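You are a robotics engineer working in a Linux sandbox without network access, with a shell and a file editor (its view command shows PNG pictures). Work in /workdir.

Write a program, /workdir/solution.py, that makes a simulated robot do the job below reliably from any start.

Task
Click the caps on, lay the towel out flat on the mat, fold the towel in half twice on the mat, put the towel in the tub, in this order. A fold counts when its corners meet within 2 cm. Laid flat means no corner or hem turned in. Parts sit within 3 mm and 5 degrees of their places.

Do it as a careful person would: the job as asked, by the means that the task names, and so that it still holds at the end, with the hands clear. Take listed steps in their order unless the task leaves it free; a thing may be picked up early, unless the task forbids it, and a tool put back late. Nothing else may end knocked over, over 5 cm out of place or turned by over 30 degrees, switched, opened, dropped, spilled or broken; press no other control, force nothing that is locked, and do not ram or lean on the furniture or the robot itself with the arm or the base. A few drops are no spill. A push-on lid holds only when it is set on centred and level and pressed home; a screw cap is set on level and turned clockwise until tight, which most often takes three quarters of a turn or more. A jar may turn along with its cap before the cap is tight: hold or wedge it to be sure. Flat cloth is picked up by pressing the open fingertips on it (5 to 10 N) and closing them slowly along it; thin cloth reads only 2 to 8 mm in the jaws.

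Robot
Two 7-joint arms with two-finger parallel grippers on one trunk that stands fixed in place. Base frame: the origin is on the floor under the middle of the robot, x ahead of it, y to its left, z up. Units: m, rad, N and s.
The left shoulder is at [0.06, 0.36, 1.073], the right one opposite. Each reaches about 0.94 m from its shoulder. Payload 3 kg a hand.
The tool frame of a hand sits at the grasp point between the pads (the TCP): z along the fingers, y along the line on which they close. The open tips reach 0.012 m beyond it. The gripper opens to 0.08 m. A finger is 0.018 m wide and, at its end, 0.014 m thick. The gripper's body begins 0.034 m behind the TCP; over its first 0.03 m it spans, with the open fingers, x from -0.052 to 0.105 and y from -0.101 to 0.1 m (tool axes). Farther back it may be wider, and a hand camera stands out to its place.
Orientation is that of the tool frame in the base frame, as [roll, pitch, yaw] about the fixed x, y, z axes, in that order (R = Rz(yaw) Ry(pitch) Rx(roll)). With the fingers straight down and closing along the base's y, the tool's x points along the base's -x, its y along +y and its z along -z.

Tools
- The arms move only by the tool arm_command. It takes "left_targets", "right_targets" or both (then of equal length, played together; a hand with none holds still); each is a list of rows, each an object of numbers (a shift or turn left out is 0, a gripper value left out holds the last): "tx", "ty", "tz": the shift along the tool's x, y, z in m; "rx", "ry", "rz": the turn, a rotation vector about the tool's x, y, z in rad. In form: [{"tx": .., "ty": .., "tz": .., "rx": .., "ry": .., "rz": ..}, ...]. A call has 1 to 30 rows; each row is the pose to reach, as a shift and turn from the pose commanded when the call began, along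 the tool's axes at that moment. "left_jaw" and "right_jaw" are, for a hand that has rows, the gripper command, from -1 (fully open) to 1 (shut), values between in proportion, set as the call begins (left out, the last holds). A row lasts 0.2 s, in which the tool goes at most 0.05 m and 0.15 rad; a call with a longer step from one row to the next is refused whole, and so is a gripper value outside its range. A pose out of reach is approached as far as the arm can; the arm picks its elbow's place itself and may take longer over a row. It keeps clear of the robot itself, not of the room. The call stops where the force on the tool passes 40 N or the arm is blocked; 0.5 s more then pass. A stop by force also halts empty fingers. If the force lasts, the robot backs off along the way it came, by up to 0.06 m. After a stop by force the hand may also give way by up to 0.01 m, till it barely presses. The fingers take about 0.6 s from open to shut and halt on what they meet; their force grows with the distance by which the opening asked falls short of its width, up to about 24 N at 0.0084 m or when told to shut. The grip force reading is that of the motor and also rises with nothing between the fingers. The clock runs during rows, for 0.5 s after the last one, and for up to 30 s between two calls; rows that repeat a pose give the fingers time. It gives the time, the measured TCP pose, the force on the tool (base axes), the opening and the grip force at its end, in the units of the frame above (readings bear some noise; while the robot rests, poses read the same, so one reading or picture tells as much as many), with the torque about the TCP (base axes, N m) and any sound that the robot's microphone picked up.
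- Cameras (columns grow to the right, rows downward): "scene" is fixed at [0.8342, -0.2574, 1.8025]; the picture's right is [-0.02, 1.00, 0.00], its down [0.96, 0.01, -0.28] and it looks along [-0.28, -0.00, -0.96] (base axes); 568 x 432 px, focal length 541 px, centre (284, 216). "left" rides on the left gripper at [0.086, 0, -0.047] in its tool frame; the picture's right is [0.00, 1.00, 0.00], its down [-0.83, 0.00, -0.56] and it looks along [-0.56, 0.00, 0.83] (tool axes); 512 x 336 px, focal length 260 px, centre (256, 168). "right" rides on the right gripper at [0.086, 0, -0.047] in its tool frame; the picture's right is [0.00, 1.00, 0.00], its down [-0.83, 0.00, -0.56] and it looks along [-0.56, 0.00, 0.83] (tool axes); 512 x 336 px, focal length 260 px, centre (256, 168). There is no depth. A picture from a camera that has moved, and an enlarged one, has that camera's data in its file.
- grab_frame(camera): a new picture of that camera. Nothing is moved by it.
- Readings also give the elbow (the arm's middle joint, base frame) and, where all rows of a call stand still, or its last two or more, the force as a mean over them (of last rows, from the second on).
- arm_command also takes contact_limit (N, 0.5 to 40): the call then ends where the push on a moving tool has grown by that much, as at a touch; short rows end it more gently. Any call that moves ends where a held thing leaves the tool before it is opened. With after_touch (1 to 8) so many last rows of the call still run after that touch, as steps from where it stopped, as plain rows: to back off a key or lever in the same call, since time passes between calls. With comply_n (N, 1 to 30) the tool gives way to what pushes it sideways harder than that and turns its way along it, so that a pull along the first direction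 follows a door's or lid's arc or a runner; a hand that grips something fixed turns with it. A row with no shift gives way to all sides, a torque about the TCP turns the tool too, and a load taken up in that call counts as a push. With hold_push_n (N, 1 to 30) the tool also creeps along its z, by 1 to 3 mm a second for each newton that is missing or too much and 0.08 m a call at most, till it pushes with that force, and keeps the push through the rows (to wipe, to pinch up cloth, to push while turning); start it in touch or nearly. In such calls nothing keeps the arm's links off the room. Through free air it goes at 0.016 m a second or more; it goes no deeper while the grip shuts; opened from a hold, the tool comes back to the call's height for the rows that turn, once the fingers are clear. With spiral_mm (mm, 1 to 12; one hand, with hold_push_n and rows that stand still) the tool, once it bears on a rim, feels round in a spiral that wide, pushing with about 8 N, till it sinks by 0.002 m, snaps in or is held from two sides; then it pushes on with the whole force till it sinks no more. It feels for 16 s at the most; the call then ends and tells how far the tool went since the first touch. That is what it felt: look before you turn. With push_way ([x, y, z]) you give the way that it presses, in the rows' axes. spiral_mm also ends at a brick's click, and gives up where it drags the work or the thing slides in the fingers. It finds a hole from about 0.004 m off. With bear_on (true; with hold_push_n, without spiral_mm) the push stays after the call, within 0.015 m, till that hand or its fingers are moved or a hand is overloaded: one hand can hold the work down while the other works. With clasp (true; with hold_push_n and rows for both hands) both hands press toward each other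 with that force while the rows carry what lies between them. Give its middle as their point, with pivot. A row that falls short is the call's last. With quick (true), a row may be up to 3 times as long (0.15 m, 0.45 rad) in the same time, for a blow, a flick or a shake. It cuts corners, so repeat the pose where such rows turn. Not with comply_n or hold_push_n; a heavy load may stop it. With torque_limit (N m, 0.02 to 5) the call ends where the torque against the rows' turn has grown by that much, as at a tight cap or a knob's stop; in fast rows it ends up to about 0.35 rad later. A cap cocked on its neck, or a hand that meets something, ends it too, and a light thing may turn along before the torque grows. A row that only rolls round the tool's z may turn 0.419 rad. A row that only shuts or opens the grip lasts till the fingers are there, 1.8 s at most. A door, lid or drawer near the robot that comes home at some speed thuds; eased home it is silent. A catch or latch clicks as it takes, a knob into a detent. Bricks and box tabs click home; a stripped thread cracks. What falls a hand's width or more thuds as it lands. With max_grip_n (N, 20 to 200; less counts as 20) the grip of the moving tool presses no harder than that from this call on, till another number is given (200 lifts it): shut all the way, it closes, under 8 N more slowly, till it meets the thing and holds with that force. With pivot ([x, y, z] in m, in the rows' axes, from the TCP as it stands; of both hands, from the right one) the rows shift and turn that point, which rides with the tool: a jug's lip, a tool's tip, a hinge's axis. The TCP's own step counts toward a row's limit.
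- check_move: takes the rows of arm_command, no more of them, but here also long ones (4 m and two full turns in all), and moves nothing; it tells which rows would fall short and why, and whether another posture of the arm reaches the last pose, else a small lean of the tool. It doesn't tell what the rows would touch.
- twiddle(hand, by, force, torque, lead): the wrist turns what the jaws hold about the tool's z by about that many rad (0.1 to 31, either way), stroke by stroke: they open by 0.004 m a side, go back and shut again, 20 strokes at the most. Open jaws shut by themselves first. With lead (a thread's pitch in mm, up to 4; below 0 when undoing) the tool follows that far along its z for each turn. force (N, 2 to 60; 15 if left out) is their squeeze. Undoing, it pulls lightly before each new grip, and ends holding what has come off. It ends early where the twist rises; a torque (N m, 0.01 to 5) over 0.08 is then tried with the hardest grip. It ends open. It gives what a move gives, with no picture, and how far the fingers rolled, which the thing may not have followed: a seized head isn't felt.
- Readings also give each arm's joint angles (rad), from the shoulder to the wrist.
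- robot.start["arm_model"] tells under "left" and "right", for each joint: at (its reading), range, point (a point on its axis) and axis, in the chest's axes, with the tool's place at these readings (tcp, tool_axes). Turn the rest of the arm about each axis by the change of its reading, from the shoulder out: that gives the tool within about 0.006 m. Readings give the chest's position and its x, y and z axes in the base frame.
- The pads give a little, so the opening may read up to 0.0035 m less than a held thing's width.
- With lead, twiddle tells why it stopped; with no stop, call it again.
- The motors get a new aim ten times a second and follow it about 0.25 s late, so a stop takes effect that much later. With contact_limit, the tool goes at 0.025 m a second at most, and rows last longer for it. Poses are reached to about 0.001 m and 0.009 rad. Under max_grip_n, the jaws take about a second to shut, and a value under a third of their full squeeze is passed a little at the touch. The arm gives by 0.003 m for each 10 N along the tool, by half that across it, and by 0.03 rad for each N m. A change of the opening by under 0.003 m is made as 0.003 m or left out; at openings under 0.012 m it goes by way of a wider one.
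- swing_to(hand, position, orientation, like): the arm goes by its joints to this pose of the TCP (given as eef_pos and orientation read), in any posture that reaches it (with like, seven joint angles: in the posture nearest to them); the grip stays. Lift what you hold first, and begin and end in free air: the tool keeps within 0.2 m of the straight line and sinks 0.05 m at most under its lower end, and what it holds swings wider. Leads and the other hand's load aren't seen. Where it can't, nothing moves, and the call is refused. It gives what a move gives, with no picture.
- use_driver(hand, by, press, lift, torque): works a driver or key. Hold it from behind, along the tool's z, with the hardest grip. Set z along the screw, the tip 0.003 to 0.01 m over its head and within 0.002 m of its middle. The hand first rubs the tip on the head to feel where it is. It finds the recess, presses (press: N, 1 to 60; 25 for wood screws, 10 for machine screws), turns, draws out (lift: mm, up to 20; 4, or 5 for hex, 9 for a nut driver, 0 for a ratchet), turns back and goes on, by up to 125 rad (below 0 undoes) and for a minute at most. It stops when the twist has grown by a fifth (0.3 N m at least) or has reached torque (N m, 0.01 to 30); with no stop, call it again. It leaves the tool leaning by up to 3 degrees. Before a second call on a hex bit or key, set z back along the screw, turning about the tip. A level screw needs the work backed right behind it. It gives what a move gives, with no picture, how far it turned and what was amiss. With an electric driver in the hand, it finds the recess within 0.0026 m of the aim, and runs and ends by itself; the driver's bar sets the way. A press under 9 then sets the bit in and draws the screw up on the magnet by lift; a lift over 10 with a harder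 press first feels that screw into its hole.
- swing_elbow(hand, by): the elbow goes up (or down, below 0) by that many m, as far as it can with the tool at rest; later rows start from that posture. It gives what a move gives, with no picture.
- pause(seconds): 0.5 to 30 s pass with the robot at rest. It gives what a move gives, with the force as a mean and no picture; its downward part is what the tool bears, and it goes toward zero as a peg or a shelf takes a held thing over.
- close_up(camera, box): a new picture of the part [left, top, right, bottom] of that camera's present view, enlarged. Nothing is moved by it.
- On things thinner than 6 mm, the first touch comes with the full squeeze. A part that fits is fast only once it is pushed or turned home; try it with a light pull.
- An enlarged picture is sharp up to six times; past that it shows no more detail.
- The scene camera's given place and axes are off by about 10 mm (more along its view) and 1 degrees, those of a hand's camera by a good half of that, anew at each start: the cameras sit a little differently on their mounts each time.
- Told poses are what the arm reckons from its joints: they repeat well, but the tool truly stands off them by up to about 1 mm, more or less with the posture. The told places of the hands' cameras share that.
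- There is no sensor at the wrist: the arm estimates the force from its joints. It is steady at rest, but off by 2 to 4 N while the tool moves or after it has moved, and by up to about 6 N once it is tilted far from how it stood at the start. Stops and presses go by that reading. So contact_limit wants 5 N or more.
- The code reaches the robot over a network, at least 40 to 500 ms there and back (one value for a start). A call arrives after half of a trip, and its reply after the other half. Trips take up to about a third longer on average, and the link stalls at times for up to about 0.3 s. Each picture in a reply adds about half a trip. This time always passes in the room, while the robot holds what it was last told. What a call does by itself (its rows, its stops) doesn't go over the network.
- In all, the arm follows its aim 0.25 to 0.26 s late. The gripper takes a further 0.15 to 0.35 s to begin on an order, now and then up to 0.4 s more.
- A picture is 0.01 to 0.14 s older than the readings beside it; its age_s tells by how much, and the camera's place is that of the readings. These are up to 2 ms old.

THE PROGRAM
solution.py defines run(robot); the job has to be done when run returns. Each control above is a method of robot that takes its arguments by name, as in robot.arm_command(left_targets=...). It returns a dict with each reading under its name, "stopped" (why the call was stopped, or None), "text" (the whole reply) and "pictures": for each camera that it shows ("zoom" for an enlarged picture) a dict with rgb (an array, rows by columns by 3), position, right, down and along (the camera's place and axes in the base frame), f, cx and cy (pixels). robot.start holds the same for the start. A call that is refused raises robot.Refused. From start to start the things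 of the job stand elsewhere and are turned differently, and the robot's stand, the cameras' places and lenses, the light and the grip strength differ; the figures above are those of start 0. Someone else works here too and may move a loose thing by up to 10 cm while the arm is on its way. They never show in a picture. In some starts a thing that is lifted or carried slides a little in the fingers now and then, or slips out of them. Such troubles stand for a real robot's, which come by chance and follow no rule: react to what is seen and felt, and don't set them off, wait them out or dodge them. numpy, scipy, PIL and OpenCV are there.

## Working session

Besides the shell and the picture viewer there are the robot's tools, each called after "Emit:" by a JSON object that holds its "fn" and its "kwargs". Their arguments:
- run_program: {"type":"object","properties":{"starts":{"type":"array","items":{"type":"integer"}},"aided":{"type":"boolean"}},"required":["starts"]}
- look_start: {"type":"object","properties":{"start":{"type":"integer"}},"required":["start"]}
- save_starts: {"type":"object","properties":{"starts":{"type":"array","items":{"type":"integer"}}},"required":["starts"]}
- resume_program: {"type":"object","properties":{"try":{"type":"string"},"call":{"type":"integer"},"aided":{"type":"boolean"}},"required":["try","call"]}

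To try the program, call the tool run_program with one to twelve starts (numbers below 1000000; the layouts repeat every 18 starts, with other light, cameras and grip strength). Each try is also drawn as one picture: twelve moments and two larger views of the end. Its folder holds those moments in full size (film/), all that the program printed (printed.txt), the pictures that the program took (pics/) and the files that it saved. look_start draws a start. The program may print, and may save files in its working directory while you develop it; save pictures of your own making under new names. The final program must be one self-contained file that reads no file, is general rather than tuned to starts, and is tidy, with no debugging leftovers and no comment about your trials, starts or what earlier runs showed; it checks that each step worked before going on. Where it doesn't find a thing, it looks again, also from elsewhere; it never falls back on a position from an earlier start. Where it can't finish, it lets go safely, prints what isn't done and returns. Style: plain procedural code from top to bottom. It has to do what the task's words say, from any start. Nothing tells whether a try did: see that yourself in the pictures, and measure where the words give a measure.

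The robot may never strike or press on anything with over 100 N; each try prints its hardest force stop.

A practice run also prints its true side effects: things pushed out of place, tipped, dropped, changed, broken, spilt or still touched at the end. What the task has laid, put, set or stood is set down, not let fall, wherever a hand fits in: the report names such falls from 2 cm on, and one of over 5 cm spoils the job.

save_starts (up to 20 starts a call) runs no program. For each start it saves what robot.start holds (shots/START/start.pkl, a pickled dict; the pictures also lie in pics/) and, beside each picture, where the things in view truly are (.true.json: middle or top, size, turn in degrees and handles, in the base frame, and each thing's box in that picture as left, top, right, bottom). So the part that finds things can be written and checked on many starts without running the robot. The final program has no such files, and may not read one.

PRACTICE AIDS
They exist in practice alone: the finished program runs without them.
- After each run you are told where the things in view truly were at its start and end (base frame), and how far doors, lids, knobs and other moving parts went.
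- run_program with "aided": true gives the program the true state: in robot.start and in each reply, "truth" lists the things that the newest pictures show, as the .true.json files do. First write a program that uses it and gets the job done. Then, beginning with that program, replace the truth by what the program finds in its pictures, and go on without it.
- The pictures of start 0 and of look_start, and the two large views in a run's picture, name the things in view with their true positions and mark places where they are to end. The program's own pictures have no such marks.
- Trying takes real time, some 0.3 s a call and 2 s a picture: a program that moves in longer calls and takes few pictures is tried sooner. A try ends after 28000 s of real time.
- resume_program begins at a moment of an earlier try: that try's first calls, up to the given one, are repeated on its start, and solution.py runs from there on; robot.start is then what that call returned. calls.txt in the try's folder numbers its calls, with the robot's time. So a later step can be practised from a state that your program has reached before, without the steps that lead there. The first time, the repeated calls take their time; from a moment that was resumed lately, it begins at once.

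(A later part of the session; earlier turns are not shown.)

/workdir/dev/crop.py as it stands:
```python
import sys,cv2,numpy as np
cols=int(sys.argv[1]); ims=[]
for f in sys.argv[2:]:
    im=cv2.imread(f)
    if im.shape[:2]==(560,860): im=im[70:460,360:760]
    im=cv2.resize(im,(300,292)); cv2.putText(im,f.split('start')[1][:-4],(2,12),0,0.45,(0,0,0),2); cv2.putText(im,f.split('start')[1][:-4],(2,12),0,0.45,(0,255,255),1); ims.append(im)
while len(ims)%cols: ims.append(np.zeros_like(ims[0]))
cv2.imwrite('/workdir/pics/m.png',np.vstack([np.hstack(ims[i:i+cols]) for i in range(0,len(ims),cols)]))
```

View /workdir/pics/m.png

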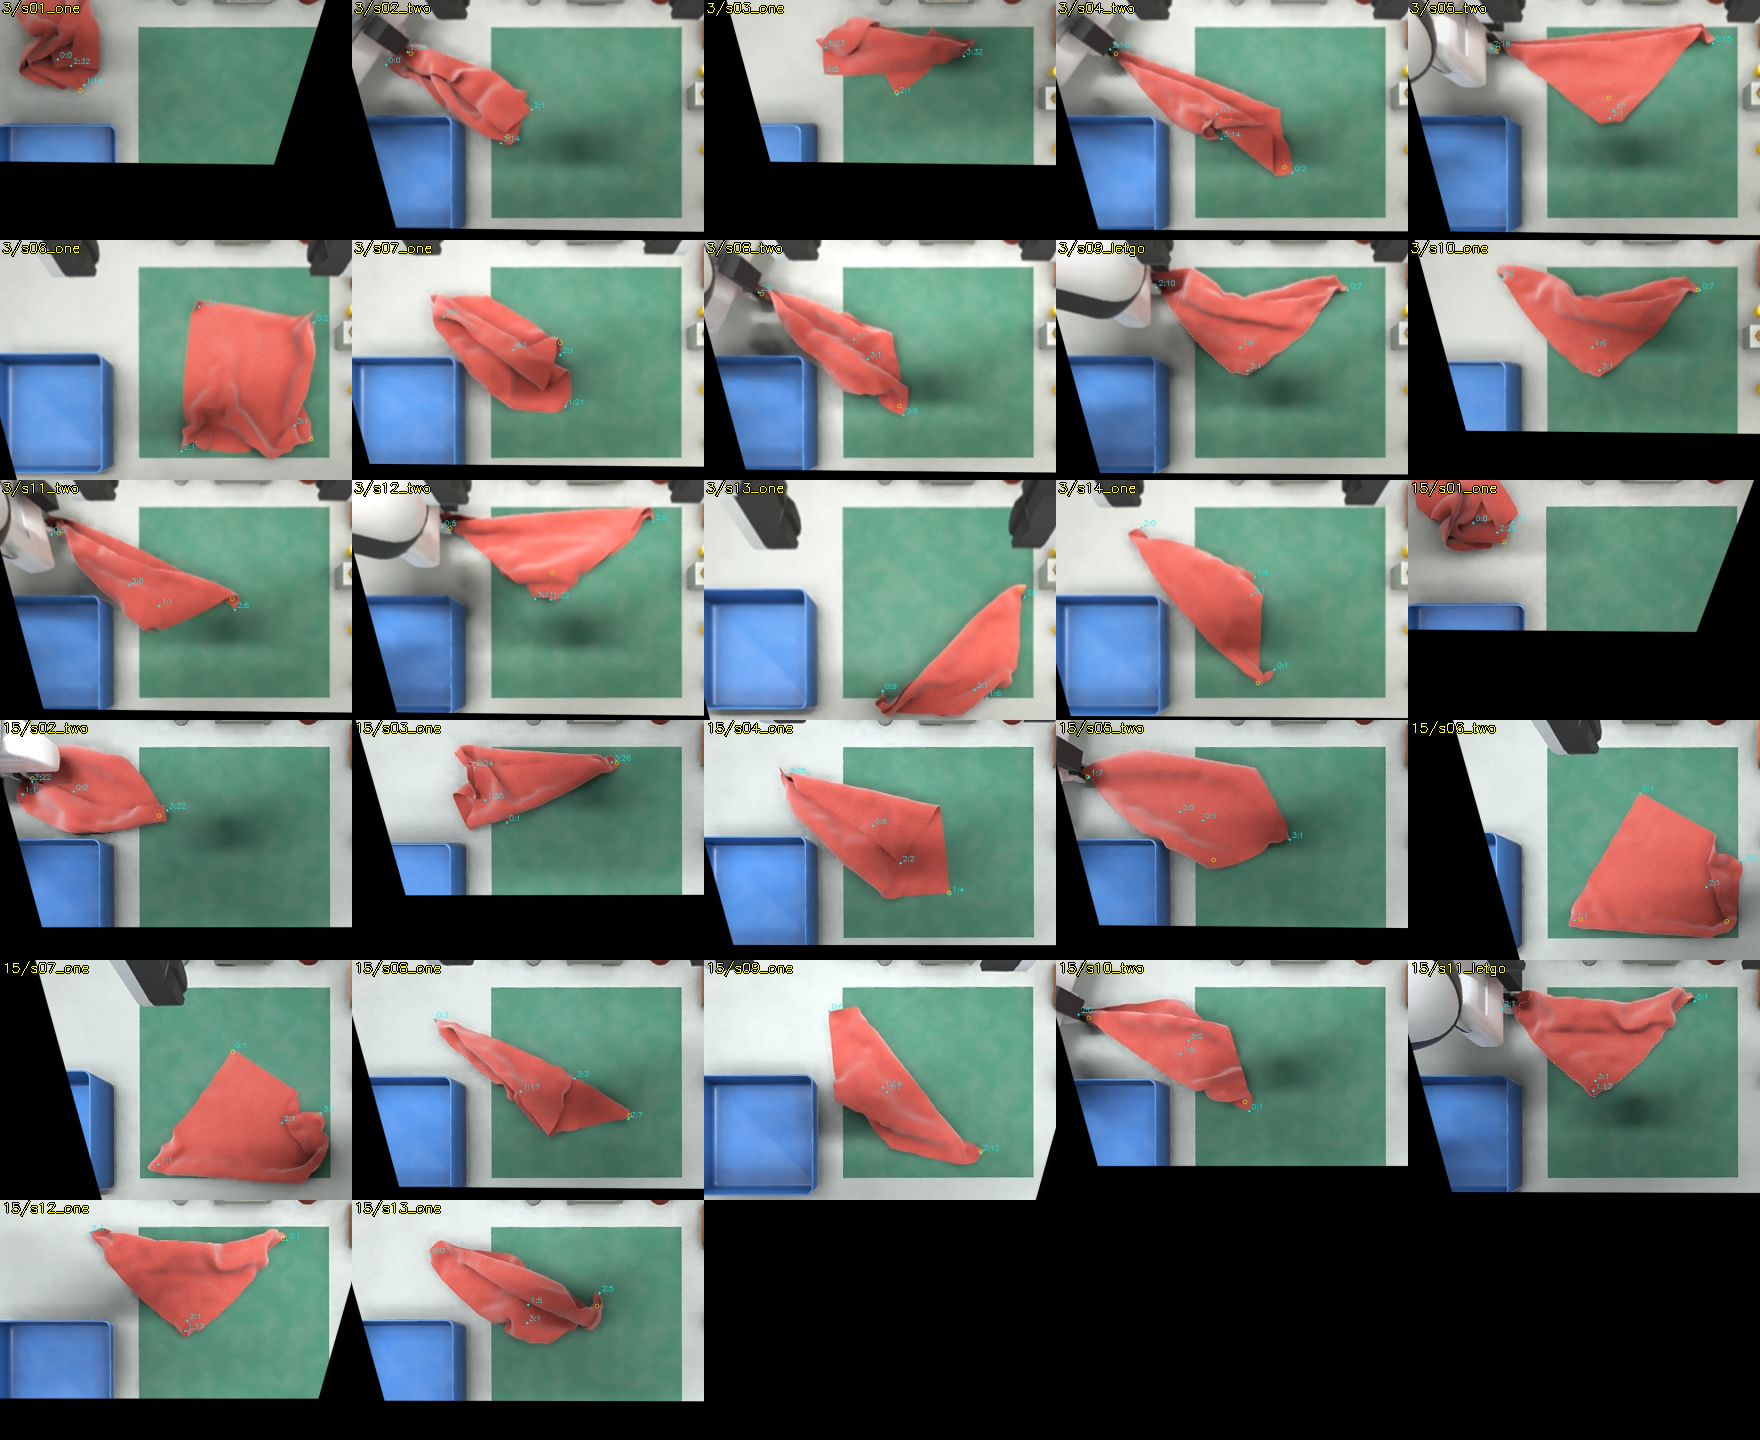

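```bash
cd /workdir && for r in 066 064; do for d in runs/${r}_start*; do if grep -q FOLD2 $d/notes.txt; then echo "== $d"; sed -n '/STRIP/,$p' $d/notes.txt | grep -E "STRIP|FOLD1|hung|laid|offset2|hems [-0]|ridge|FOLD2 M" | head -16 | awk '{$1="";$2="";print}' | cut -c1-100 | awk '/FOLD2 M/{print; exit} {print}'; fi; done; done
```

```text
== runs/066_start0
  STRIP 0.1528 0.294 0.9531
  FOLD1 MAX291 -150,-148,4 -149,-149,2 -136,137,2 -149,142,12
  hems -0.0025 0 0.00586
  hems -0.00175 0.01075 0.00586
  offset2 2.2 5.2
  ridge 2.5 l z5.9 F6.6 gap6.5
  ridge 2.5 r z4.8 F6.7 gap2.0
  hung MAX18 -144,-132,36 -148,-125,29 -143,-126,34 -148,-116,45
  laid MAX19 -151,-73,8 -152,-74,2 -145,-70,3 -151,-55,3
  FOLD2 MAX17 -151,-66,7 -149,-72,3 -143,-68,3 -151,-55,2
== runs/066_start1
  STRIP 0.153 0.296 0.9512
  FOLD1 MAX299 -151,-151,3 -149,-150,2 -147,148,2 -153,145,2
  hems -0.00225 0 0.003747
  hems -0.0015 0.01075 0.003747
  offset2 -1.5 -0.5
  ridge 2.5 l z5.2 F7.8 gap3.8
  ridge 2.5 r z5.1 F7.1 gap2.2
  hung MAX25 -139,-132,31 -141,-126,29 -144,-109,29 -139,-107,35
  laid MAX20 -146,-74,4 -145,-75,2 -140,-68,2 -143,-55,2
  FOLD2 MAX17 -143,-69,5 -143,-72,3 -140,-68,2 -143,-55,2
== runs/066_start13
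  STRIP 0.1508 0.2975 0.97
  FOLD1 MAX298 -153,-146,8 -150,-145,6 -148,152,2 -151,147,9
  hems -0.004 0 0.006001
  hems -0.00025 0.01275 0.006001
  offset2 -1.6 -0.8
  ridge 2.5 l z5.3 F8.0 gap3.5
  ridge 2.5 r z3.4 F4.2 gap2.8
  hung MAX46 -150,-142,41 -146,-141,31 -152,-112,28 -154,-99,50
  laid MAX41 -158,-69,10 -156,-73,8 -154,-69,6 -157,-32,2
  FOLD2 MAX41 -155,-68,10 -154,-73,9 -153,-69,7 -157,-32,2
== runs/066_start14
  STRIP 0.152 0.296 0.976
  FOLD1 MAX297 -151,-149,3 -149,-149,2 -150,148,2 -153,146,2
  hems -0.00125 0 0.006002
  hems -0.00075 0.014 0.006002
  offset2 -0.4 -0.9
  ridge 2.5 l z5.5 F8.9 gap5.3
  ridge 2.5 r z4.6 F7.9 gap3.2
  hung MAX26 -145,-129,33 -148,-118,29 -150,-103,28 -147,-104,39
  laid MAX21 -150,-75,6 -149,-72,2 -149,-68,2 -151,-54,3
  FOLD2 MAX17 -153,-64,8 -148,-71,3 -149,-68,2 -151,-54,3
== runs/066_start16
  STRIP 0.1515 0.2963 0.9595
  FOLD1 MAX297 -152,-150,4 -149,-148,2 -149,143,2 -153,147,2
  hems -0.0045 0 0.0004391
  hems -0.00525 0.0095 0.0004391
  offset2 0.5 1.2
  ridge 2.5 l z4.3 F6.5 gap4.9
  ridge 2.5 r z5.2 F7.4 gap1.9
  hung MAX19 -145,-130,33 -147,-123,30 -139,-120,32 -143,-111,35
  laid MAX19 -146,-77,11 -147,-76,5 -141,-68,4 -144,-59,4
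  FOLD2 MAX14 -144,-70,12 -144,-73,7 -141,-68,5 -144,-59,5
== runs/066_start17
  STRIP 0.151 0.297 0.9746
  FOLD1 MAX298 -149,-146,13 -151,-149,2 -150,147,2 -153,149,3
  hems -0.00275 0 0.006001
  hems -0.0015 0.014 0.006001
  offset2 0.5 -0.3
  ridge 2.5 l z4.9 F4.8 gap4.0
  ridge 2.5 r z4.7 F7.8 gap2.2
  hung MAX29 -139,-138,38 -147,-114,29 -144,-112,28 -144,-109,42
  laid MAX29 -142,-75,12 -148,-75,3 -143,-71,2 -147,-48,2
  FOLD2 MAX28 -140,-73,13 -147,-74,3 -143,-71,2 -147,-48,2
== runs/066_start4
  STRIP 0.15 0.298 0.9656
  FOLD1 MAX295 -91,-119,11 -100,-120,2 -102,175,2 -87,174,4
  hems -0.002 0.0135 0.00209
  offset2 0.8 0.8
  ridge 2.5 l z4.9 F2.4 gap4.7
  ridge 2.5 r z4.9 F10.2 gap2.2
  hung MAX34 -104,-132,53 -104,-104,44 -104,-102,38 -95,-99,50
  laid MAX30 -97,-66,8 -101,-66,3 -95,-59,2 -89,-38,2
  FOLD2 MAX26 -98,-59,9 -100,-62,3 -94,-57,2 -89,-38,2
== runs/066_start5
  STRIP 0.151 0.298 0.9522
  FOLD1 MAX296 -148,-148,14 -137,-136,2 -151,148,2 -149,148,4
  hems -0.0025 0 0.005476
  hems -0.00225 0.01525 0.005476
  offset2 -3.7 -5.7
  ridge 2.5 l z5.1 F3.7 gap4.2
  ridge 2.5 r z4.6 F7.4 gap3.1
  hung MAX36 -153,-136,39 -144,-107,31 -149,-101,29 -151,-100,43
  laid MAX42 -150,-73,4 -150,-73,2 -151,-69,2 -147,-31,2
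  FOLD2 MAX42 -150,-67,5 -149,-72,3 -150,-68,2 -147,-30,2
== runs/066_start8
  STRIP 0.1508 0.2898 0.909
  FOLD1 MAX290 -88,-140,6 -72,-106,2 -96,150,2 -99,145,3
  hems 0.00125 0 0
  hems -0.00225 0.01075 0
  offset2 -9.0 -14.7
  ridge 2.5 l z5.0 F7.1 gap3.7
  ridge 2.5 r z4.9 F6.6 gap1.9
  hung MAX44 -100,-140,49 -86,-136,52 -107,-115,45 -108,-101,68
  laid MAX83 -94,-73,2 -91,-44,2 -114,-35,2 -102,10,2
  FOLD2 MAX61 -106,-51,2 -98,-38,3 -114,-34,2 -102,10,2
== runs/064_start1
  STRIP 0.1506 0.2965 0.9499
  FOLD1 MAX297 -145,-148,3 -150,-147,2 -148,147,2 -146,149,2
  hems -0.002 0.00675 0.0001204
  ridge 1.5 l z5.1 F5.8 gap4.1
  ridge 1.5 r z5.4 F4.6 gap3.2
  hung MAX14 -130,-73,35 -134,-67,32 -141,-65,30 -137,-64,34
  laid MAX13 -130,-34,5 -132,-33,4 -139,-29,3 -136,-22,2
  FOLD2 MAX16 -124,-20,7 -121,-25,5 -137,-28,4 -136,-22,2
== runs/064_start12
  STRIP 0.1517 0.3006 0.9302
  FOLD1 MAX296 -139,-133,4 -123,-123,2 -147,159,2 -140,163,2
  hems -0.003 0 0
  hems -0.00325 0.008 0
  ridge 1.5 l z5.4 F4.8 gap3.2
  ridge 1.5 r z5.1 F5.2 gap2.2
  hung MAX15 -143,-78,38 -132,-70,41 -141,-69,28 -135,-67,34
  laid MAX19 -150,-31,6 -137,-20,4 -136,-29,2 -137,-17,2
  FOLD2 MAX19 -150,-17,4 -133,-12,5 -132,-24,2 -137,-17,2
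== runs/064_start13
  STRIP 0.1638 0.2973 0.9647
  FOLD1 MAX292 -134,-145,2 -123,133,2 -164,146,14 -165,-145,2
  hems -0.0025 0 0.012
  hems 0.016 0 0.012
  hems 0.025 0 0.012
  hems 0.02675 0.00525 0.012
  ridge 1.5 l z6.0 F7.1 gap11.2
  ridge 1.5 r z5.6 F5.1 gap3.5
  hung MAX143 -79,-97,2 -24,-11,2 -133,-60,41 -137,-88,46
  laid MAX112 -63,-73,2 -22,-10,2 -131,-14,2 -134,-18,3
  FOLD2 MAX116 -50,-62,2 -20,-10,2 -136,-7,9 -136,-2,10
== runs/064_start14
  STRIP 0.1539 0.3002 0.9586
  FOLD1 MAX300 -145,-150,9 -135,-154,2 -148,143,2 -152,146,3
  hems 0 0 0.005803
  hems 0.002 0.01075 0.005803
  ridge 1.5 l z5.6 F7.5 gap3.6
  ridge 1.5 r z4.8 F5.7 gap3.2
  hung MAX42 -152,-96,40 -147,-83,29 -164,-61,48 -155,-54,45
  laid MAX29 -152,-33,8 -149,-30,2 -166,-7,3 -156,-10,2
  FOLD2 MAX27 -158,-14,13 -149,-28,2 -166,-7,3 -156,-10,2
== runs/064_start2
  STRIP 0.162 0.303 0.9035
  FOLD1 MAX303 -148,-110,11 -145,-124,10 -164,171,10 -132,179,11
  hems 0.00325 0.009 0.004275
  ridge 1.5 l z5.4 F4.2 gap3.8
  ridge 1.5 r z4.5 F7.3 gap0.0
  ridge 3.0 r z5.2 F10.1 gap2.1
  hung MAX79 -128,-100,52 -128,-95,34 -200,-68,55 -182,-55,47
  laid MAX72 -126,-14,14 -127,-28,19 -196,-9,6 -167,9,2
  FOLD2 MAX72 -127,1,11 -126,-15,16 -197,-7,6 -167,10,2
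== runs/064_start5
  STRIP 0.1516 0.2963 0.9372
  FOLD1 MAX294 -150,-147,2 -145,-147,4 -148,147,4 -148,132,2
  hems -0.00325 0 0
  hems -0.0035 0.01075 0
  ridge 1.5 l z5.1 F3.3 gap4.2
  ridge 1.5 r z4.6 F3.6 gap3.4
  hung MAX43 -149,-77,32 -144,-102,41 -145,-59,38 -146,-76,33
  laid MAX18 -147,-36,3 -145,-34,5 -145,-18,2 -143,-32,2
  FOLD2 MAX18 -146,-36,3 -148,-28,6 -145,-18,2 -143,-32,2
```

```bash
cd /workdir && for s in 0 1 2 5 10 13 14 4 7; do echo "== $s"; grep -E "did|tail|hang|SEEN|CARRY|FLAT|pair|NO STR" runs/067_start$s/notes.txt | sed -E 's/^\[[0-9]+ ([0-9]+)s\]/\1/; s/pair .*x=\(([-0-9.]+),.*turned=(.).*/pair \1 \2/; s/  */ /g; s/\. / /g' | grep -v "did\|SEEN 0.[2-5]" | cut -c1-70 | head -24 | paste -sd'|' ; done
```

```text
== 0
39 tail 0.3742 0.7133 0.4567|39 pair -0.1 F|56 hang 0.308|70 tail 0.3372 0.00869 0.5242|70 pair 0.165 T|94 hang 0.262|116 SEEN 0.920 [254 294 284 284.] [3 9 1 9.] bow 7.4|150 SEEN 0.927 [271 286 283 276.] [1 9 1 3.] bow 15.0|184 SEEN 1.000 [292 290 289 289.] [4 2 2 1.] bow 4.0|184 true FLAT (-164,-169,2) (130,-170,3) (121,124,2) (-174,124,2) open|381 tail 0.3238 1.64e-08 0.3544|381 pair -0.1 F|401 hang 0.309|502 tail 0.3735 0.002546 0.3263|502 pair -0.12 F|523 hang 0.355
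== 1
44 tail 0.3931 0.816 0.4507|44 pair -0.1 F|60 hang 0.321|73 tail 0.3493 5.092e-07 0.5413|73 pair 0.165 T|94 hang 0.273|118 SEEN 0.894 [257 295 264 283.] [ 4 5 1 11.] bow 25.5|118 pair -0.19 T|152 hang 0.284|182 SEEN 0.949 [298 271 279 285.] [5 2 3 1.] bow 5.3|212 SEEN 0.958 [297 276 277 284.] [2 2 4 3.] bow 14.2|247 SEEN 0.988 [296 291 278 290.] [4 5 0 9.] bow 13.9|278 SEEN 0.997 [295 292 279 289.] [3 2 1 8.] bow 17.2|311 SEEN 1.001 [296 292 278 292.] [4 2 0 7.] bow 17.6|348 SEEN 1.001 [295 292 278 292.] [4 1 0 7.] bow 16.9|348 pair 0.165 T|381 hang 0.278|403 SEEN 0.933 [272 299 279 275.] [1 2 1 8.] bow 6.1|434 SEEN 0.959 [278 299 277 286.] [2 1 2 8.] bow 11.8|470 SEEN 1.002 [285 298 290 292.] [ 7 1 0 11.] bow 10.0|499 SEEN 1.010 [290 297 295 287.] [6 1 2 8.] bow 5.7|499 true FLAT (-160,-150,9) (128,-142,2) (119,155,6) (-172,143,2) open
== 2
40 tail 0.3768 0.9219 0.3943|40 pair -0.1 F|56 hang 0.316|71 tail 0.349 1.483e-05 0.5265|71 pair 0.165 T|93 hang 0.272|122 SEEN 0.941 [260 295 281 295.] [ 7 8 3 11.] bow 17.5|122 pair -0.19 T|159 hang 0.286|189 SEEN 0.977 [294 280 278 296.] [3 1 5 4.] bow 9.5|189 NO STROKE (0,0)|189 pair (0,0) None|189 pair (0,0) None|189 pair (0,0) None|200 SEEN 0.978 [295 280 278 296.] [4 1 5 5.] bow 10.3|232 SEEN 1.000 [297 284 286 292.] [2 2 3 2.] bow 6.2|267 SEEN 1.021 [298 290 292 293.] [4 0 1 3.] bow 3.0|296 SEEN 1.024 [296 291 293 296.] [3 1 4 3.] bow 3.2|330 SEEN 1.025 [296 292 293 296.] [3 1 3 3.] bow 2.9|330 pair 0.165 T|372 hang 0.272|395 SEEN 0.934 [258 298 285 286.] [ 8 6 1 11.] bow 13.9|429 SEEN 0.979 [290 290 291 281.] [ 6 1 1 11.] bow 11.2|429 NO STROKE (25,22)
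== 5
42 tail 0.3869 0.8279 0.3894|42 pair -0.1 F|60 hang 0.320|73 tail 0.3517 0.2766 0.5258|73 pair 0.165 T|95 hang 0.281|118 SEEN 0.932 [266 296 267 295.] [ 1 4 7 10.] bow 15.3|161 SEEN 0.967 [299 280 306 257.] [13 3 1 6.] bow 24.9|161 pair -0.19 T|196 hang 0.283|221 SEEN 0.964 [296 275 277 293.] [6 1 5 5.] bow 8.1|253 SEEN 0.966 [299 274 276 292.] [5 6 5 4.] bow 16.8|282 SEEN 0.996 [301 285 281 292.] [6 5 3 6.] bow 15.3|315 SEEN 1.001 [298 288 279 294.] [5 4 5 7.] bow 18.1|347 SEEN 1.003 [298 289 280 295.] [4 3 4 9.] bow 16.3|347 pair 0.165 T|380 hang 0.284|402 SEEN 0.952 [282 297 276 281.] [ 2 1 3 10.] bow 8.0|433 SEEN 0.991 [287 296 279 296.] [5 2 5 8.] bow 7.4|462 SEEN 1.018 [292 296 291 295.] [9 0 2 7.] bow 8.4|496 SEEN 1.018 [291 295 292 294.] [9 0 1 6.] bow 10.0|533 SEEN 1.022 [292 297 291 296.] [8 0 1 6.] bow 8.5|533 pair -0.19 T|568 hang 0.274
== 10
44 tail 0.3857 0.7296 0.4201|44 pair -0.1 F|63 hang 0.313|78 tail 0.3367 0.182 0.5157|78 pair 0.165 T|102 hang 0.274|129 SEEN 0.929 [265 296 291 272.] [13 4 1 9.] bow 10.4|164 SEEN 0.982 [279 297 288 285.] [3 4 2 4.] bow 3.9|164 pair -0.19 T|223 SEEN 0.944 [273 293 286 275.] [1 7 3 1.] bow 6.9|223 pair (4,20) None|223 pair -0.19 T|264 hang 0.273|294 SEEN 0.964 [296 286 271 283.] [3 2 3 1.] bow 15.8|334 SEEN 0.971 [296 285 272 290.] [1 2 3 4.] bow 16.1|369 SEEN 1.008 [299 291 283 293.] [5 1 1 9.] bow 10.5|405 SEEN 1.010 [296 294 280 296.] [3 3 2 7.] bow 10.4|440 SEEN 1.003 [296 294 276 295.] [2 3 1 9.] bow 13.7|440 pair 0.165 T|480 hang 0.274|508 SEEN 0.928 [274 297 283 272.] [ 6 9 0 12.] bow 16.5|545 SEEN 0.963 [283 293 275 294.] [ 1 9 0 12.] bow 12.7|579 SEEN 0.976 [291 284 290 286.] [16 5 2 13.] bow 12.6|579 pair -0.19 T
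== 13
41 tail 0.3922 0.8374 0.4769|41 pair -0.1 F|57 hang 0.326|70 tail 0.352 9.731e-14 0.557|70 pair 0.165 T|91 hang 0.272|113 SEEN 0.936 [264 295 281 285.] [6 3 4 8.] bow 11.7|152 SEEN 0.992 [280 297 289 291.] [1 3 1 5.] bow 4.2|183 SEEN 1.010 [285 297 289 297.] [4 1 1 6.] bow 4.2|183 true FLAT (-165,-120,9) (130,-130,2) (127,165,12) (-160,166,2) ope|308 tail 0.3635 4.837e-05 0.3089|308 pair -0.12 F|328 hang 0.350|341 tail 0.3715 1.089e-06 0.3699|341 pair 0.165 T|360 hang 0.187|391 SEEN 0.809 [240 249 263 304.] [ 7 0 26 7.] bow 20.2|391 pair -0.19 T|426 hang 0.223|454 SEEN 0.867 [271 238 280 295.] [8 8 5 6.] bow 11.2|454 pair 0.165 T|487 hang 0.243|512 SEEN 0.823 [237 260 273 280.] [5 0 3 8.] bow 15.7|512 pair -0.19 T
== 14
76 tail 0.3927 0.8358 0.4988|76 pair -0.1 F|96 hang 0.325|112 tail 0.3528 1.194e-09 0.564|112 pair 0.165 T|137 hang 0.275|163 SEEN 0.956 [273 293 276 296.] [3 4 4 8.] bow 12.9|198 SEEN 0.995 [279 297 292 291.] [4 6 3 3.] bow 4.3|246 SEEN 1.014 [285 298 291 295.] [0 4 1 4.] bow 3.9|246 true FLAT (-159,-141,5) (138,-143,4) (126,154,2) (-168,145,2) open|476 tail 0.2452 0.8044 0.2682|476 pair -0.1 F|501 hang 0.211
== 4
46 tail 0.386 0.7709 0.4044|46 pair -0.1 F|66 hang 0.313|82 tail 0.3402 4.612e-08 0.5259|82 pair 0.165 T|109 hang 0.279|135 SEEN 0.948 [271 295 294 276.] [10 6 1 6.] bow 11.4|174 SEEN 0.969 [277 296 291 280.] [6 4 3 6.] bow 9.5|210 SEEN 0.980 [280 296 292 283.] [5 3 3 5.] bow 7.7|247 SEEN 1.002 [290 292 289 291.] [4 2 0 5.] bow 4.8|247 true FLAT (-167,-148,3) (121,-150,4) (120,144,11) (-167,141,2) ope
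== 7
42 tail 0.2889 6.119e-07 0.3051|42 pair -0.1 F|65 hang 0.269|181 tail 0.4173 0.7189 0.6721|181 pair -0.12 F|200 hang 0.353|216 tail 0.3798 1.647e-09 0.6289|216 pair 0.165 T|240 hang 0.295|265 SEEN 0.973 [277 293 288 289.] [5 2 3 5.] bow 6.0|302 SEEN 1.002 [286 294 290 292.] [2 2 3 2.] bow 5.7|344 SEEN 1.019 [287 297 290 296.] [0 2 0 2.] bow 2.2|344 true FLAT (-159,-150,2) (136,-169,10) (152,127,2) (-142,140,2) ope|365 SEEN 1.019 [287 297 289 297.] [0 1 1 2.] bow 1.9|365 NO STROKE (0,0)|365 pair (0,0) None|365 pair (0,0) None|365 pair (0,0) None|378 SEEN 1.022 [287 298 290 298.] [1 2 0 2.] bow 2.8|415 SEEN 1.018 [289 294 292 295.] [1 4 2 1.] bow 4.0|454 SEEN 1.019 [288 297 290 297.] [2 3 1 1.] bow 2.3|454 true FLAT (-155,-151,4) (140,-168,8) (153,127,2) (-137,140,3) open
```

```bash
cd /workdir && python3 dev/crop.py 6 $(ls runs/067_start1/s*.jpg | grep -E "two|flat" | sed -n '3,11p') $(ls runs/067_start5/s*.jpg | grep -E "two|flat"| sed -n '3,11p') $(ls runs/067_start10/s*.jpg | grep -E "two|flat" | sed -n '3,8p')
```

```text
(no output)
```

View /workdir/pics/m.png

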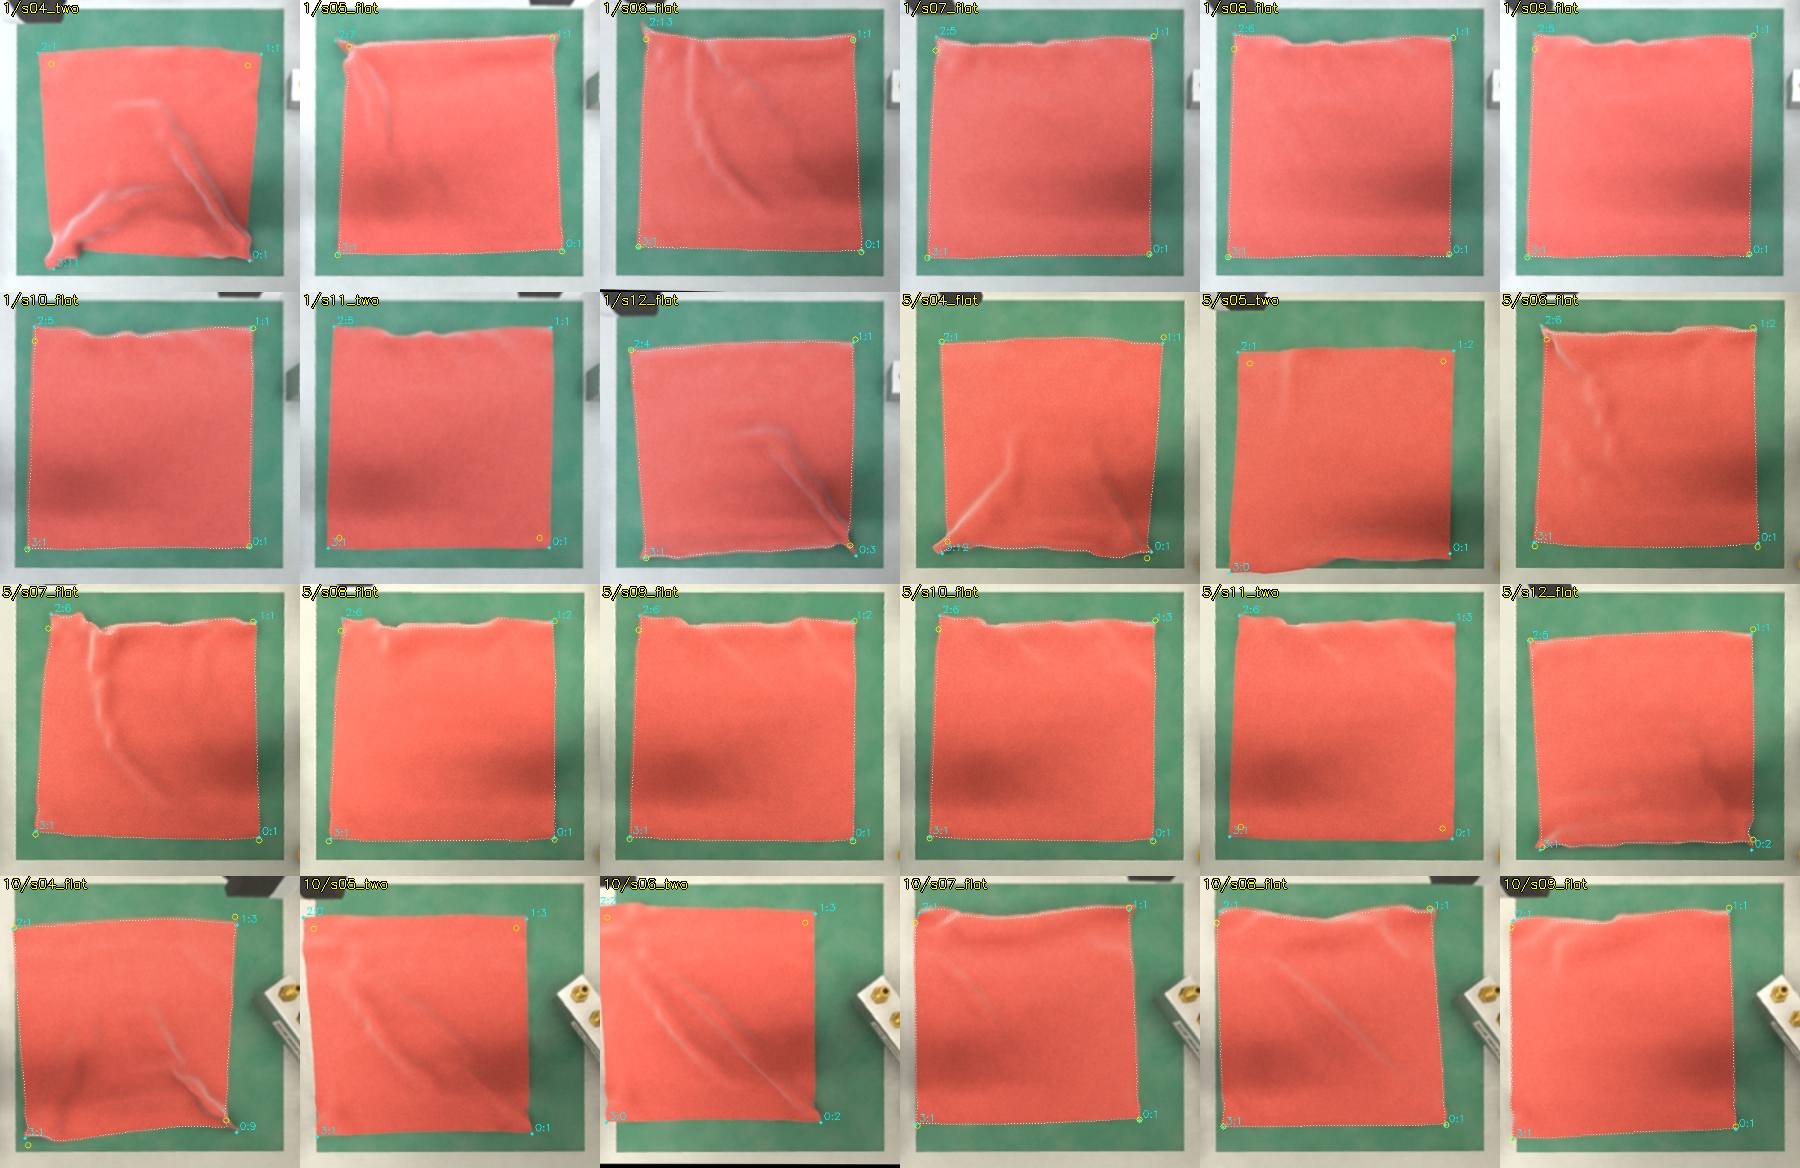

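```bash
cd /workdir && cat > dev/t33.py <<'E'
import json,re,glob
rows=[]
for d in sorted(glob.glob('runs/06[467]_start*')):
    L=[json.loads(l) for l in open(d+'/log.jsonl')]
    for l in open(d+'/notes.txt'):
        m=re.match(r'\[(\d+) \d+s\] SEEN ([\d.]+) \[(.*?)\] \[(.*?)\] bow ([\d.]+)',l)
        if m and float(m[2])>0.8:
            t=[t for t in L[int(m[1])]['r'].get('truth',[]) if t['name']=='towel']
            if t: rows.append((float(m[2]),min(map(float,m[3].split())),max(map(float,m[4].split())),float(m[5]),t[0].get('lies_open'),d[5:],m[1]))
rows.sort()
print(len(rows))
print(' | '.join('%.2f %d %d %d %s'%(r[0],r[1],r[2],r[3],'T' if r[4] else 'f') for r in rows))
print(t)
E
python3 dev/t33.py
```

```text
166
0.81 240 26 20 T | 0.82 237 8 15 T | 0.83 241 9 8 T | 0.83 241 11 8 T | 0.84 241 10 11 T | 0.85 252 9 10 T | 0.87 238 8 11 T | 0.88 258 8 20 T | 0.89 257 11 25 T | 0.90 253 9 15 T | 0.90 263 9 22 T | 0.91 268 6 16 T | 0.92 267 10 13 T | 0.92 254 9 7 T | 0.92 255 9 10 T | 0.92 264 9 12 T | 0.93 266 8 18 T | 0.93 264 7 7 T | 0.93 267 12 18 T | 0.93 271 9 15 T | 0.93 272 12 16 T | 0.93 265 13 10 T | 0.93 275 7 7 T | 0.93 266 10 15 T | 0.93 253 5 29 T | 0.93 272 8 6 T | 0.93 258 11 13 T | 0.93 268 8 13 T | 0.94 264 8 11 T | 0.94 270 6 13 T | 0.94 271 6 9 T | 0.94 270 7 12 T | 0.94 270 8 6 T | 0.94 275 9 10 T | 0.94 275 21 14 T | 0.94 260 11 17 T | 0.94 271 10 12 T | 0.94 273 7 6 T | 0.95 269 3 12 T | 0.95 273 7 14 T | 0.95 271 7 8 T | 0.95 271 10 11 T | 0.95 271 5 5 T | 0.95 274 11 11 T | 0.95 276 10 8 T | 0.95 276 7 8 T | 0.95 273 16 16 T | 0.96 268 8 19 T | 0.96 272 8 7 T | 0.96 273 8 12 T | 0.96 277 9 6 T | 0.96 274 8 7 T | 0.96 276 4 14 T | 0.96 276 5 13 T | 0.96 277 8 11 T | 0.96 278 12 12 T | 0.96 275 8 12 T | 0.96 275 12 12 T | 0.96 271 3 15 T | 0.96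 275 6 8 T | 0.96 277 34 23 T | 0.97 274 6 16 T | 0.97 257 13 24 T | 0.97 272 10 12 T | 0.97 275 4 5 T | 0.97 276 6 7 T | 0.97 277 6 9 T | 0.97 282 4 6 T | 0.97 272 4 16 T | 0.97 276 5 7 T | 0.97 277 5 6 T | 0.97 277 13 18 T | 0.97 284 7 6 T | 0.98 284 16 12 T | 0.98 278 5 9 T | 0.98 278 7 5 T | 0.98 278 5 10 T | 0.98 279 7 6 T | 0.98 281 11 11 T | 0.98 280 5 7 T | 0.98 279 8 11 T | 0.98 279 4 3 T | 0.98 279 5 6 T | 0.98 281 7 5 T | 0.98 274 9 13 T | 0.98 280 8 7 T | 0.98 281 4 5 T | 0.99 275 7 6 T | 0.99 282 16 15 T | 0.99 278 9 13 T | 0.99 285 8 7 T | 0.99 279 6 4 T | 0.99 279 8 7 T | 0.99 284 6 5 T | 0.99 280 5 4 T | 0.99 281 6 7 T | 0.99 283 5 6 T | 0.99 276 3 12 T | 0.99 279 10 14 T | 0.99 279 6 4 T | 1.00 281 6 15 T | 1.00 284 3 5 T | 1.00 288 15 11 T | 1.00 279 8 17 T | 1.00 283 5 5 T | 1.00 285 14 11 T | 1.00 282 6 4 T | 1.00 284 3 6 T | 1.00 285 8 8 T | 1.00 289 4 4 T | 1.00 278 7 16 T | 1.00 278 7 17 T | 1.00 279 7 18 T | 1.00 286 3 2 T | 1.00 287 10 12 T | 1.00 288 10 12 T | 1.00 282 5 3 T | 1.00 285 11 10 T | 1.00 286 3 5 T | 1.00 286 9 8 T | 1.00 289 5 4 T | 1.00 276 9 13 T | 1.00 280 9 16 T | 1.00 284 5 5 T | 1.00 285 3 3 T | 1.00 288 5 4 T | 1.01 284 4 10 T | 1.01 287 7 7 T | 1.01 289 13 10 T | 1.01 286 8 9 T | 1.01 287 6 4 T | 1.01 283 9 10 T | 1.01 285 2 4 T | 1.01 285 6 5 T | 1.01 287 13 9 T | 1.01 289 5 6 T | 1.01 280 7 10 T | 1.01 285 6 4 T | 1.01 286 13 9 T | 1.01 287 8 5 T | 1.01 287 13 10 T | 1.01 287 14 10 T | 1.01 287 4 4 T | 1.01 288 4 5 T | 1.01 288 5 5 T | 1.01 288 11 7 T | 1.01 285 4 3 T | 1.01 288 6 4 T | 1.01 289 12 8 T | 1.01 289 4 4 T | 1.01 290 7 5 T | 1.02 289 4 4 T | 1.02 291 9 8 T | 1.02 291 9 10 T | 1.02 287 2 1 T | 1.02 287 2 2 T | 1.02 287 7 7 T | 1.02 288 3 2 T | 1.02 291 14 9 T | 1.02 288 4 2 T | 1.02 290 4 3 T | 1.02 287 2 2 T |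 1.02 291 8 8 T | 1.02 291 4 3 T | 1.02 292 3 2 T | 1.03 290 5 3 T
[{'name': 'towel', 'centre': [0.582, -0.153, 0.744], 'corners': [[0.73, -0.043, 0.748], [0.447, -0.028, 0.754], [0.44, -0.284, 0.751], [0.712, -0.295, 0.742]], 'top_z': 0.765, 'own_corners': [[0.446, -0.054, 0.752], [0.724, -0.06, 0.764], [0.712, -0.295, 0.742], [0.44, -0.284, 0.751]], 'lies_open': 0.82}]
```

```bash
cd /workdir && for d in runs/066_start* runs/067_start*; do if grep -q FOLD1 $d/notes.txt; then echo "== ${d#runs/}"; sed -n '/true FLAT/,/FOLD1/p' $d/notes.txt | awk '/FOLD1/{print; exit} {print}' | grep -E "FLAT|chord|offset|hung|FOLD1|STRIP|ridge" | sed -E 's/^\[[0-9]+ [0-9]+s\] //; s/ open.*//; s/ridge [0-9.]+ (.) z[0-9.]+ F[-0-9.]+/\1/; s/MAX[0-9]+ //' | paste -sd'|' | cut -c1-420; fi; done
```

```text
== 066_start0
true FLAT (-154,-137,3) (143,-143,3) (134,151,9) (-159,150,2)|chord l (299.5,-1.75)|offset l -1.6 len 293.0|chord r (296.5,-3.75)|offset r -2.2 len 297.1|l gap2.4 |r gap2.4 |hung -188,-148,32 -181,-148,33 -167,134,37 -208,139,32|STRIP 0.1528 0.294 0.9531|FOLD1 -150,-148,4 -149,-149,2 -136,137,2 -149,142,12
== 066_start1
true FLAT (-161,-144,2) (136,-153,2) (134,146,2) (-161,148,2)|chord l (293.5,-2.25)|offset l -0.7 len 295.0|chord r (297.5,-3.75)|offset r -1.8 len 297.1|l gap2.5 |r gap2.3 |hung -189,-149,35 -180,-148,35 -178,147,36 -201,145,34|STRIP 0.153 0.296 0.9512|FOLD1 -151,-151,3 -149,-150,2 -147,148,2 -153,145,2
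== 066_start11
true FLAT (110,162,2) (-179,141,2) (-157,-144,2) (137,-133,2)|chord l (292,5)|offset l 1.3 len 289.8|chord r (303.5,-5.25)|offset r -6.8 len 294.2|l gap2.8 |r gap3.0 |hung -189,154,33 -188,140,36 -186,-148,51 -194,-137,21|STRIP 0.1614 0.3088 0.9103|FOLD1 -147,156,8 -148,142,4 -131,-151,2 -160,-137,16
== 066_start12
true FLAT (-154,-128,2) (141,-138,4) (136,159,3) (-159,159,2)|chord l (295.5,1.25)|offset l -1.5 len 295.0|chord r (301,-5)|offset r -4.6 len 295.2|l gap2.5 |r gap11.9 |hung -198,-132,55 -186,-130,32 -193,164,31 -196,155,29|STRIP 0.1627 0.3057 0.8955|FOLD1 -110,-137,2 -149,-131,2 -148,166,2 -152,148,2
== 066_start13
true FLAT (-171,-125,2) (121,-121,2) (113,177,8) (-181,160,4)|chord l (296.5,-1.25)|offset l 1.4 len 294.5|chord r (294,-6.5)|offset r -2.2 len 292.0|l gap2.4 |r gap2.4 |hung -200,-145,32 -198,-144,36 -186,151,36 -194,144,35|STRIP 0.1508 0.2975 0.97|FOLD1 -153,-146,8 -150,-145,6 -148,152,2 -151,147,9
== 066_start14
true FLAT (-155,-148,2) (141,-149,3) (137,149,2) (-160,145,2)|chord l (298.5,-1.25)|offset l -1.7 len 297.0|chord r (299,-3.5)|offset r -2.9 len 296.0|l gap2.5 |r gap2.5 |hung -187,-148,33 -180,-146,33 -190,147,31 -192,146,31|STRIP 0.152 0.296 0.976|FOLD1 -151,-149,3 -149,-149,2 -150,148,2 -153,146,2
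== 066_start16
true FLAT (-156,-151,2) (142,-153,4) (131,140,13) (-159,140,2)|chord l (300,-3)|offset l 2.4 len 290.0|chord r (298,-2)|offset r -1.4 len 298.0|l gap2.7 |r gap2.7 |hung -192,-150,32 -184,-149,32 -176,140,41 -191,145,31|STRIP 0.1515 0.2963 0.9595|FOLD1 -152,-150,4 -149,-148,2 -149,143,2 -153,147,2
== 066_start17
true FLAT (-150,-141,13) (142,-150,5) (141,148,2) (-155,150,2)|chord l (295,-0.5)|offset l 0.5 len 296.0|chord r (296.5,-1.25)|offset r -4.3 len 292.1|l gap2.5 |r gap2.5 |hung -199,-147,34 -182,-147,32 -193,145,32 -195,147,32|STRIP 0.151 0.297 0.9746|FOLD1 -149,-146,13 -151,-149,2 -150,147,2 -153,149,3
== 066_start4
true FLAT (-165,-146,11) (127,-154,4) (128,144,3) (-159,139,2)|chord l (284,6.5)|offset l 1.8 len 287.0|chord r (293.5,-2.75)|offset r -1.2 len 292.1|l gap9.4 |r gap8.6 |hung -148,-120,34 -129,-118,37 -138,174,32 -144,170,36|STRIP 0.15 0.298 0.9656|FOLD1 -91,-119,11 -100,-120,2 -102,175,2 -87,174,4
== 066_start5
true FLAT (-160,-140,2) (136,-145,7) (136,153,2) (-157,148,2)|chord l (295.5,0.25)|offset l -2.2 len 293.0|chord r (300,-5.5)|offset r -3.1 len 296.0|l gap2.5 |r gap2.5 |hung -210,-146,34 -190,-146,36 -189,147,34 -193,146,36|STRIP 0.151 0.298 0.9522|FOLD1 -148,-148,14 -137,-136,2 -151,148,2 -149,148,4
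== 066_start6
true FLAT (-174,-136,9) (121,-160,3) (132,138,3) (-160,141,2)|chord l (286,5)|offset l -0.2 len 292.0|chord r (296.5,-3.75)|offset r -4.2 len 296.0|l gap2.2 |r gap2.2 |hung -145,-127,54 -126,-113,20 -143,178,32 -148,160,31|STRIP 0.163 0.307 0.8938|FOLD1 -81,-124,13 -115,-113,2 -99,182,2 -100,165,4
== 066_start8
true FLAT (-163,-144,8) (131,-149,3) (126,150,2) (-169,139,3)|chord l (294,0.5)|offset l 0.4 len 295.2|chord r (294.5,-4.75)|offset r -1.8 len 294.0|l gap0.0 |r gap2.2 |l gap2.5 |hung -135,-147,37 -119,-137,47 -131,149,31 -142,147,33|STRIP 0.1508 0.2898 0.909|FOLD1 -88,-140,6 -72,-106,2 -96,150,2 -99,145,3
== 067_start0
true FLAT (-164,-169,2) (130,-170,3) (121,124,2) (-174,124,2)|chord l (298.5,-2.25)|offset l -1.1 len 295.0|chord r (295,-2)|offset r 0.2 len 294.0|l gap2.4 |r gap2.4 |hung -188,-143,31 -184,-147,33 -192,146,32 -193,146,31|STRIP 0.1518 0.2971 0.9471|FOLD1 -152,-144,3 -147,-149,2 -149,148,2 -151,148,4
== 067_start1
true FLAT (-160,-150,9) (128,-142,2) (119,155,6) (-172,143,2)|chord l (291,3)|offset l -2.0 len 291.2|chord r (285,-0.5)|offset r 3.3 len 288.1|l gap2.5 |r gap2.5 |hung -163,-131,31 -164,-131,56 -163,153,31 -165,163,39|STRIP 0.158 0.298 0.906|FOLD1 -132,-133,2 -86,-110,14 -130,150,5 -127,163,3
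== 067_start13
true FLAT (-165,-120,9) (130,-130,2) (127,165,12) (-160,166,2)|chord l (290,1)|offset l 3.7 len 287.0|chord r (289.5,-1.25)|offset r 3.8 len 295.2|l gap2.4 |r gap2.4 |hung -198,-151,31 -181,-137,32 -183,147,49 -202,139,15|STRIP 0.1648 0.3057 0.9062|FOLD1 -151,-154,6 -148,-142,2 -132,154,2 -168,143,2
== 067_start14
true FLAT (-159,-141,5) (138,-143,4) (126,154,2) (-168,145,2)|chord l (294.5,-2.25)|offset l 2.0 len 294.1|chord r (301,-6.5)|offset r -0.3 len 297.0|l gap2.5 |r gap2.4 |hung -190,-148,31 -180,-145,32 -185,146,33 -203,145,30|STRIP 0.1536 0.2972 0.952|FOLD1 -152,-150,3 -149,-148,2 -149,147,2 -154,146,4
== 067_start4
true FLAT (-167,-148,3) (121,-150,4) (120,144,11) (-167,141,2)|chord l (291,1.5)|offset l 4.2 len 287.0|chord r (292.5,-2.75)|offset r 2.3 len 288.0|l gap0.0 |r gap2.5 |l gap2.5 |hung -146,-117,32 -131,-118,36 -124,170,40 -143,174,33|STRIP 0.1529 0.2957 0.9457|FOLD1 -104,-117,17 -93,-111,2 -79,164,2 -97,175,8
== 067_start7
true FLAT (-159,-150,2) (136,-169,10) (152,127,2) (-142,140,2)|true FLAT (-155,-151,4) (140,-168,8) (153,127,2) (-137,140,3)|chord l (291,1)|offset l -0.2 len 290.3|chord r (301.5,-0.75)|offset r 1.7 len 295.5|l gap2.5 |r gap2.5 |hung -181,-146,33 -171,-145,35 -187,147,29 -190,148,33|STRIP 0.1517 0.2964 0.9594|FOLD1 -152,-148,5 -149,-147,2 -151,148,2 -150,148,4
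```

```bash
cd /workdir && ls runs/067_start{5,2,4,13}/s*.jpg | xargs -n1 | grep -E "flat|strip" | tr '\n' ' '; python3 dev/crop.py 6 $(ls runs/067_start5/s*.jpg | grep -E "flat" | tail -4) $(ls runs/067_start4/s*.jpg | grep -E "flat|strip" | sed -n '4,5p') $(ls runs/067_start13/s*.jpg | grep -E "flat|strip" | sed -n '3,4p') $(ls runs/067_start1/s*.jpg | grep -E "flat|strip" | tail -2) $(ls runs/067_start2/s*.jpg | grep -E "flat" | tail -2)
```

```text
runs/067_start13/s04_flat.jpg runs/067_start13/s05_flat.jpg runs/067_start13/s06_flat.jpg runs/067_start13/s07_strip.jpg runs/067_start2/s05_flat.jpg runs/067_start2/s06_flat.jpg runs/067_start2/s07_flat.jpg runs/067_start2/s08_flat.jpg runs/067_start2/s09_flat.jpg runs/067_start2/s10_flat.jpg runs/067_start2/s12_flat.jpg runs/067_start2/s13_flat.jpg runs/067_start2/s15_flat.jpg runs/067_start2/s16_flat.jpg runs/067_start4/s04_flat.jpg runs/067_start4/s05_flat.jpg runs/067_start4/s06_flat.jpg runs/067_start4/s07_flat.jpg runs/067_start4/s08_strip.jpg runs/067_start5/s04_flat.jpg runs/067_start5/s06_flat.jpg runs/067_start5/s07_flat.jpg runs/067_start5/s08_flat.jpg runs/067_start5/s09_flat.jpg runs/067_start5/s10_flat.jpg runs/067_start5/s12_flat.jpg runs/067_start5/s13_flat.jpg runs/067_start5/s14_flat.jpg runs/067_start5/s15_flat.jpg runs/067_start5/s16_flat.jpg 
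```

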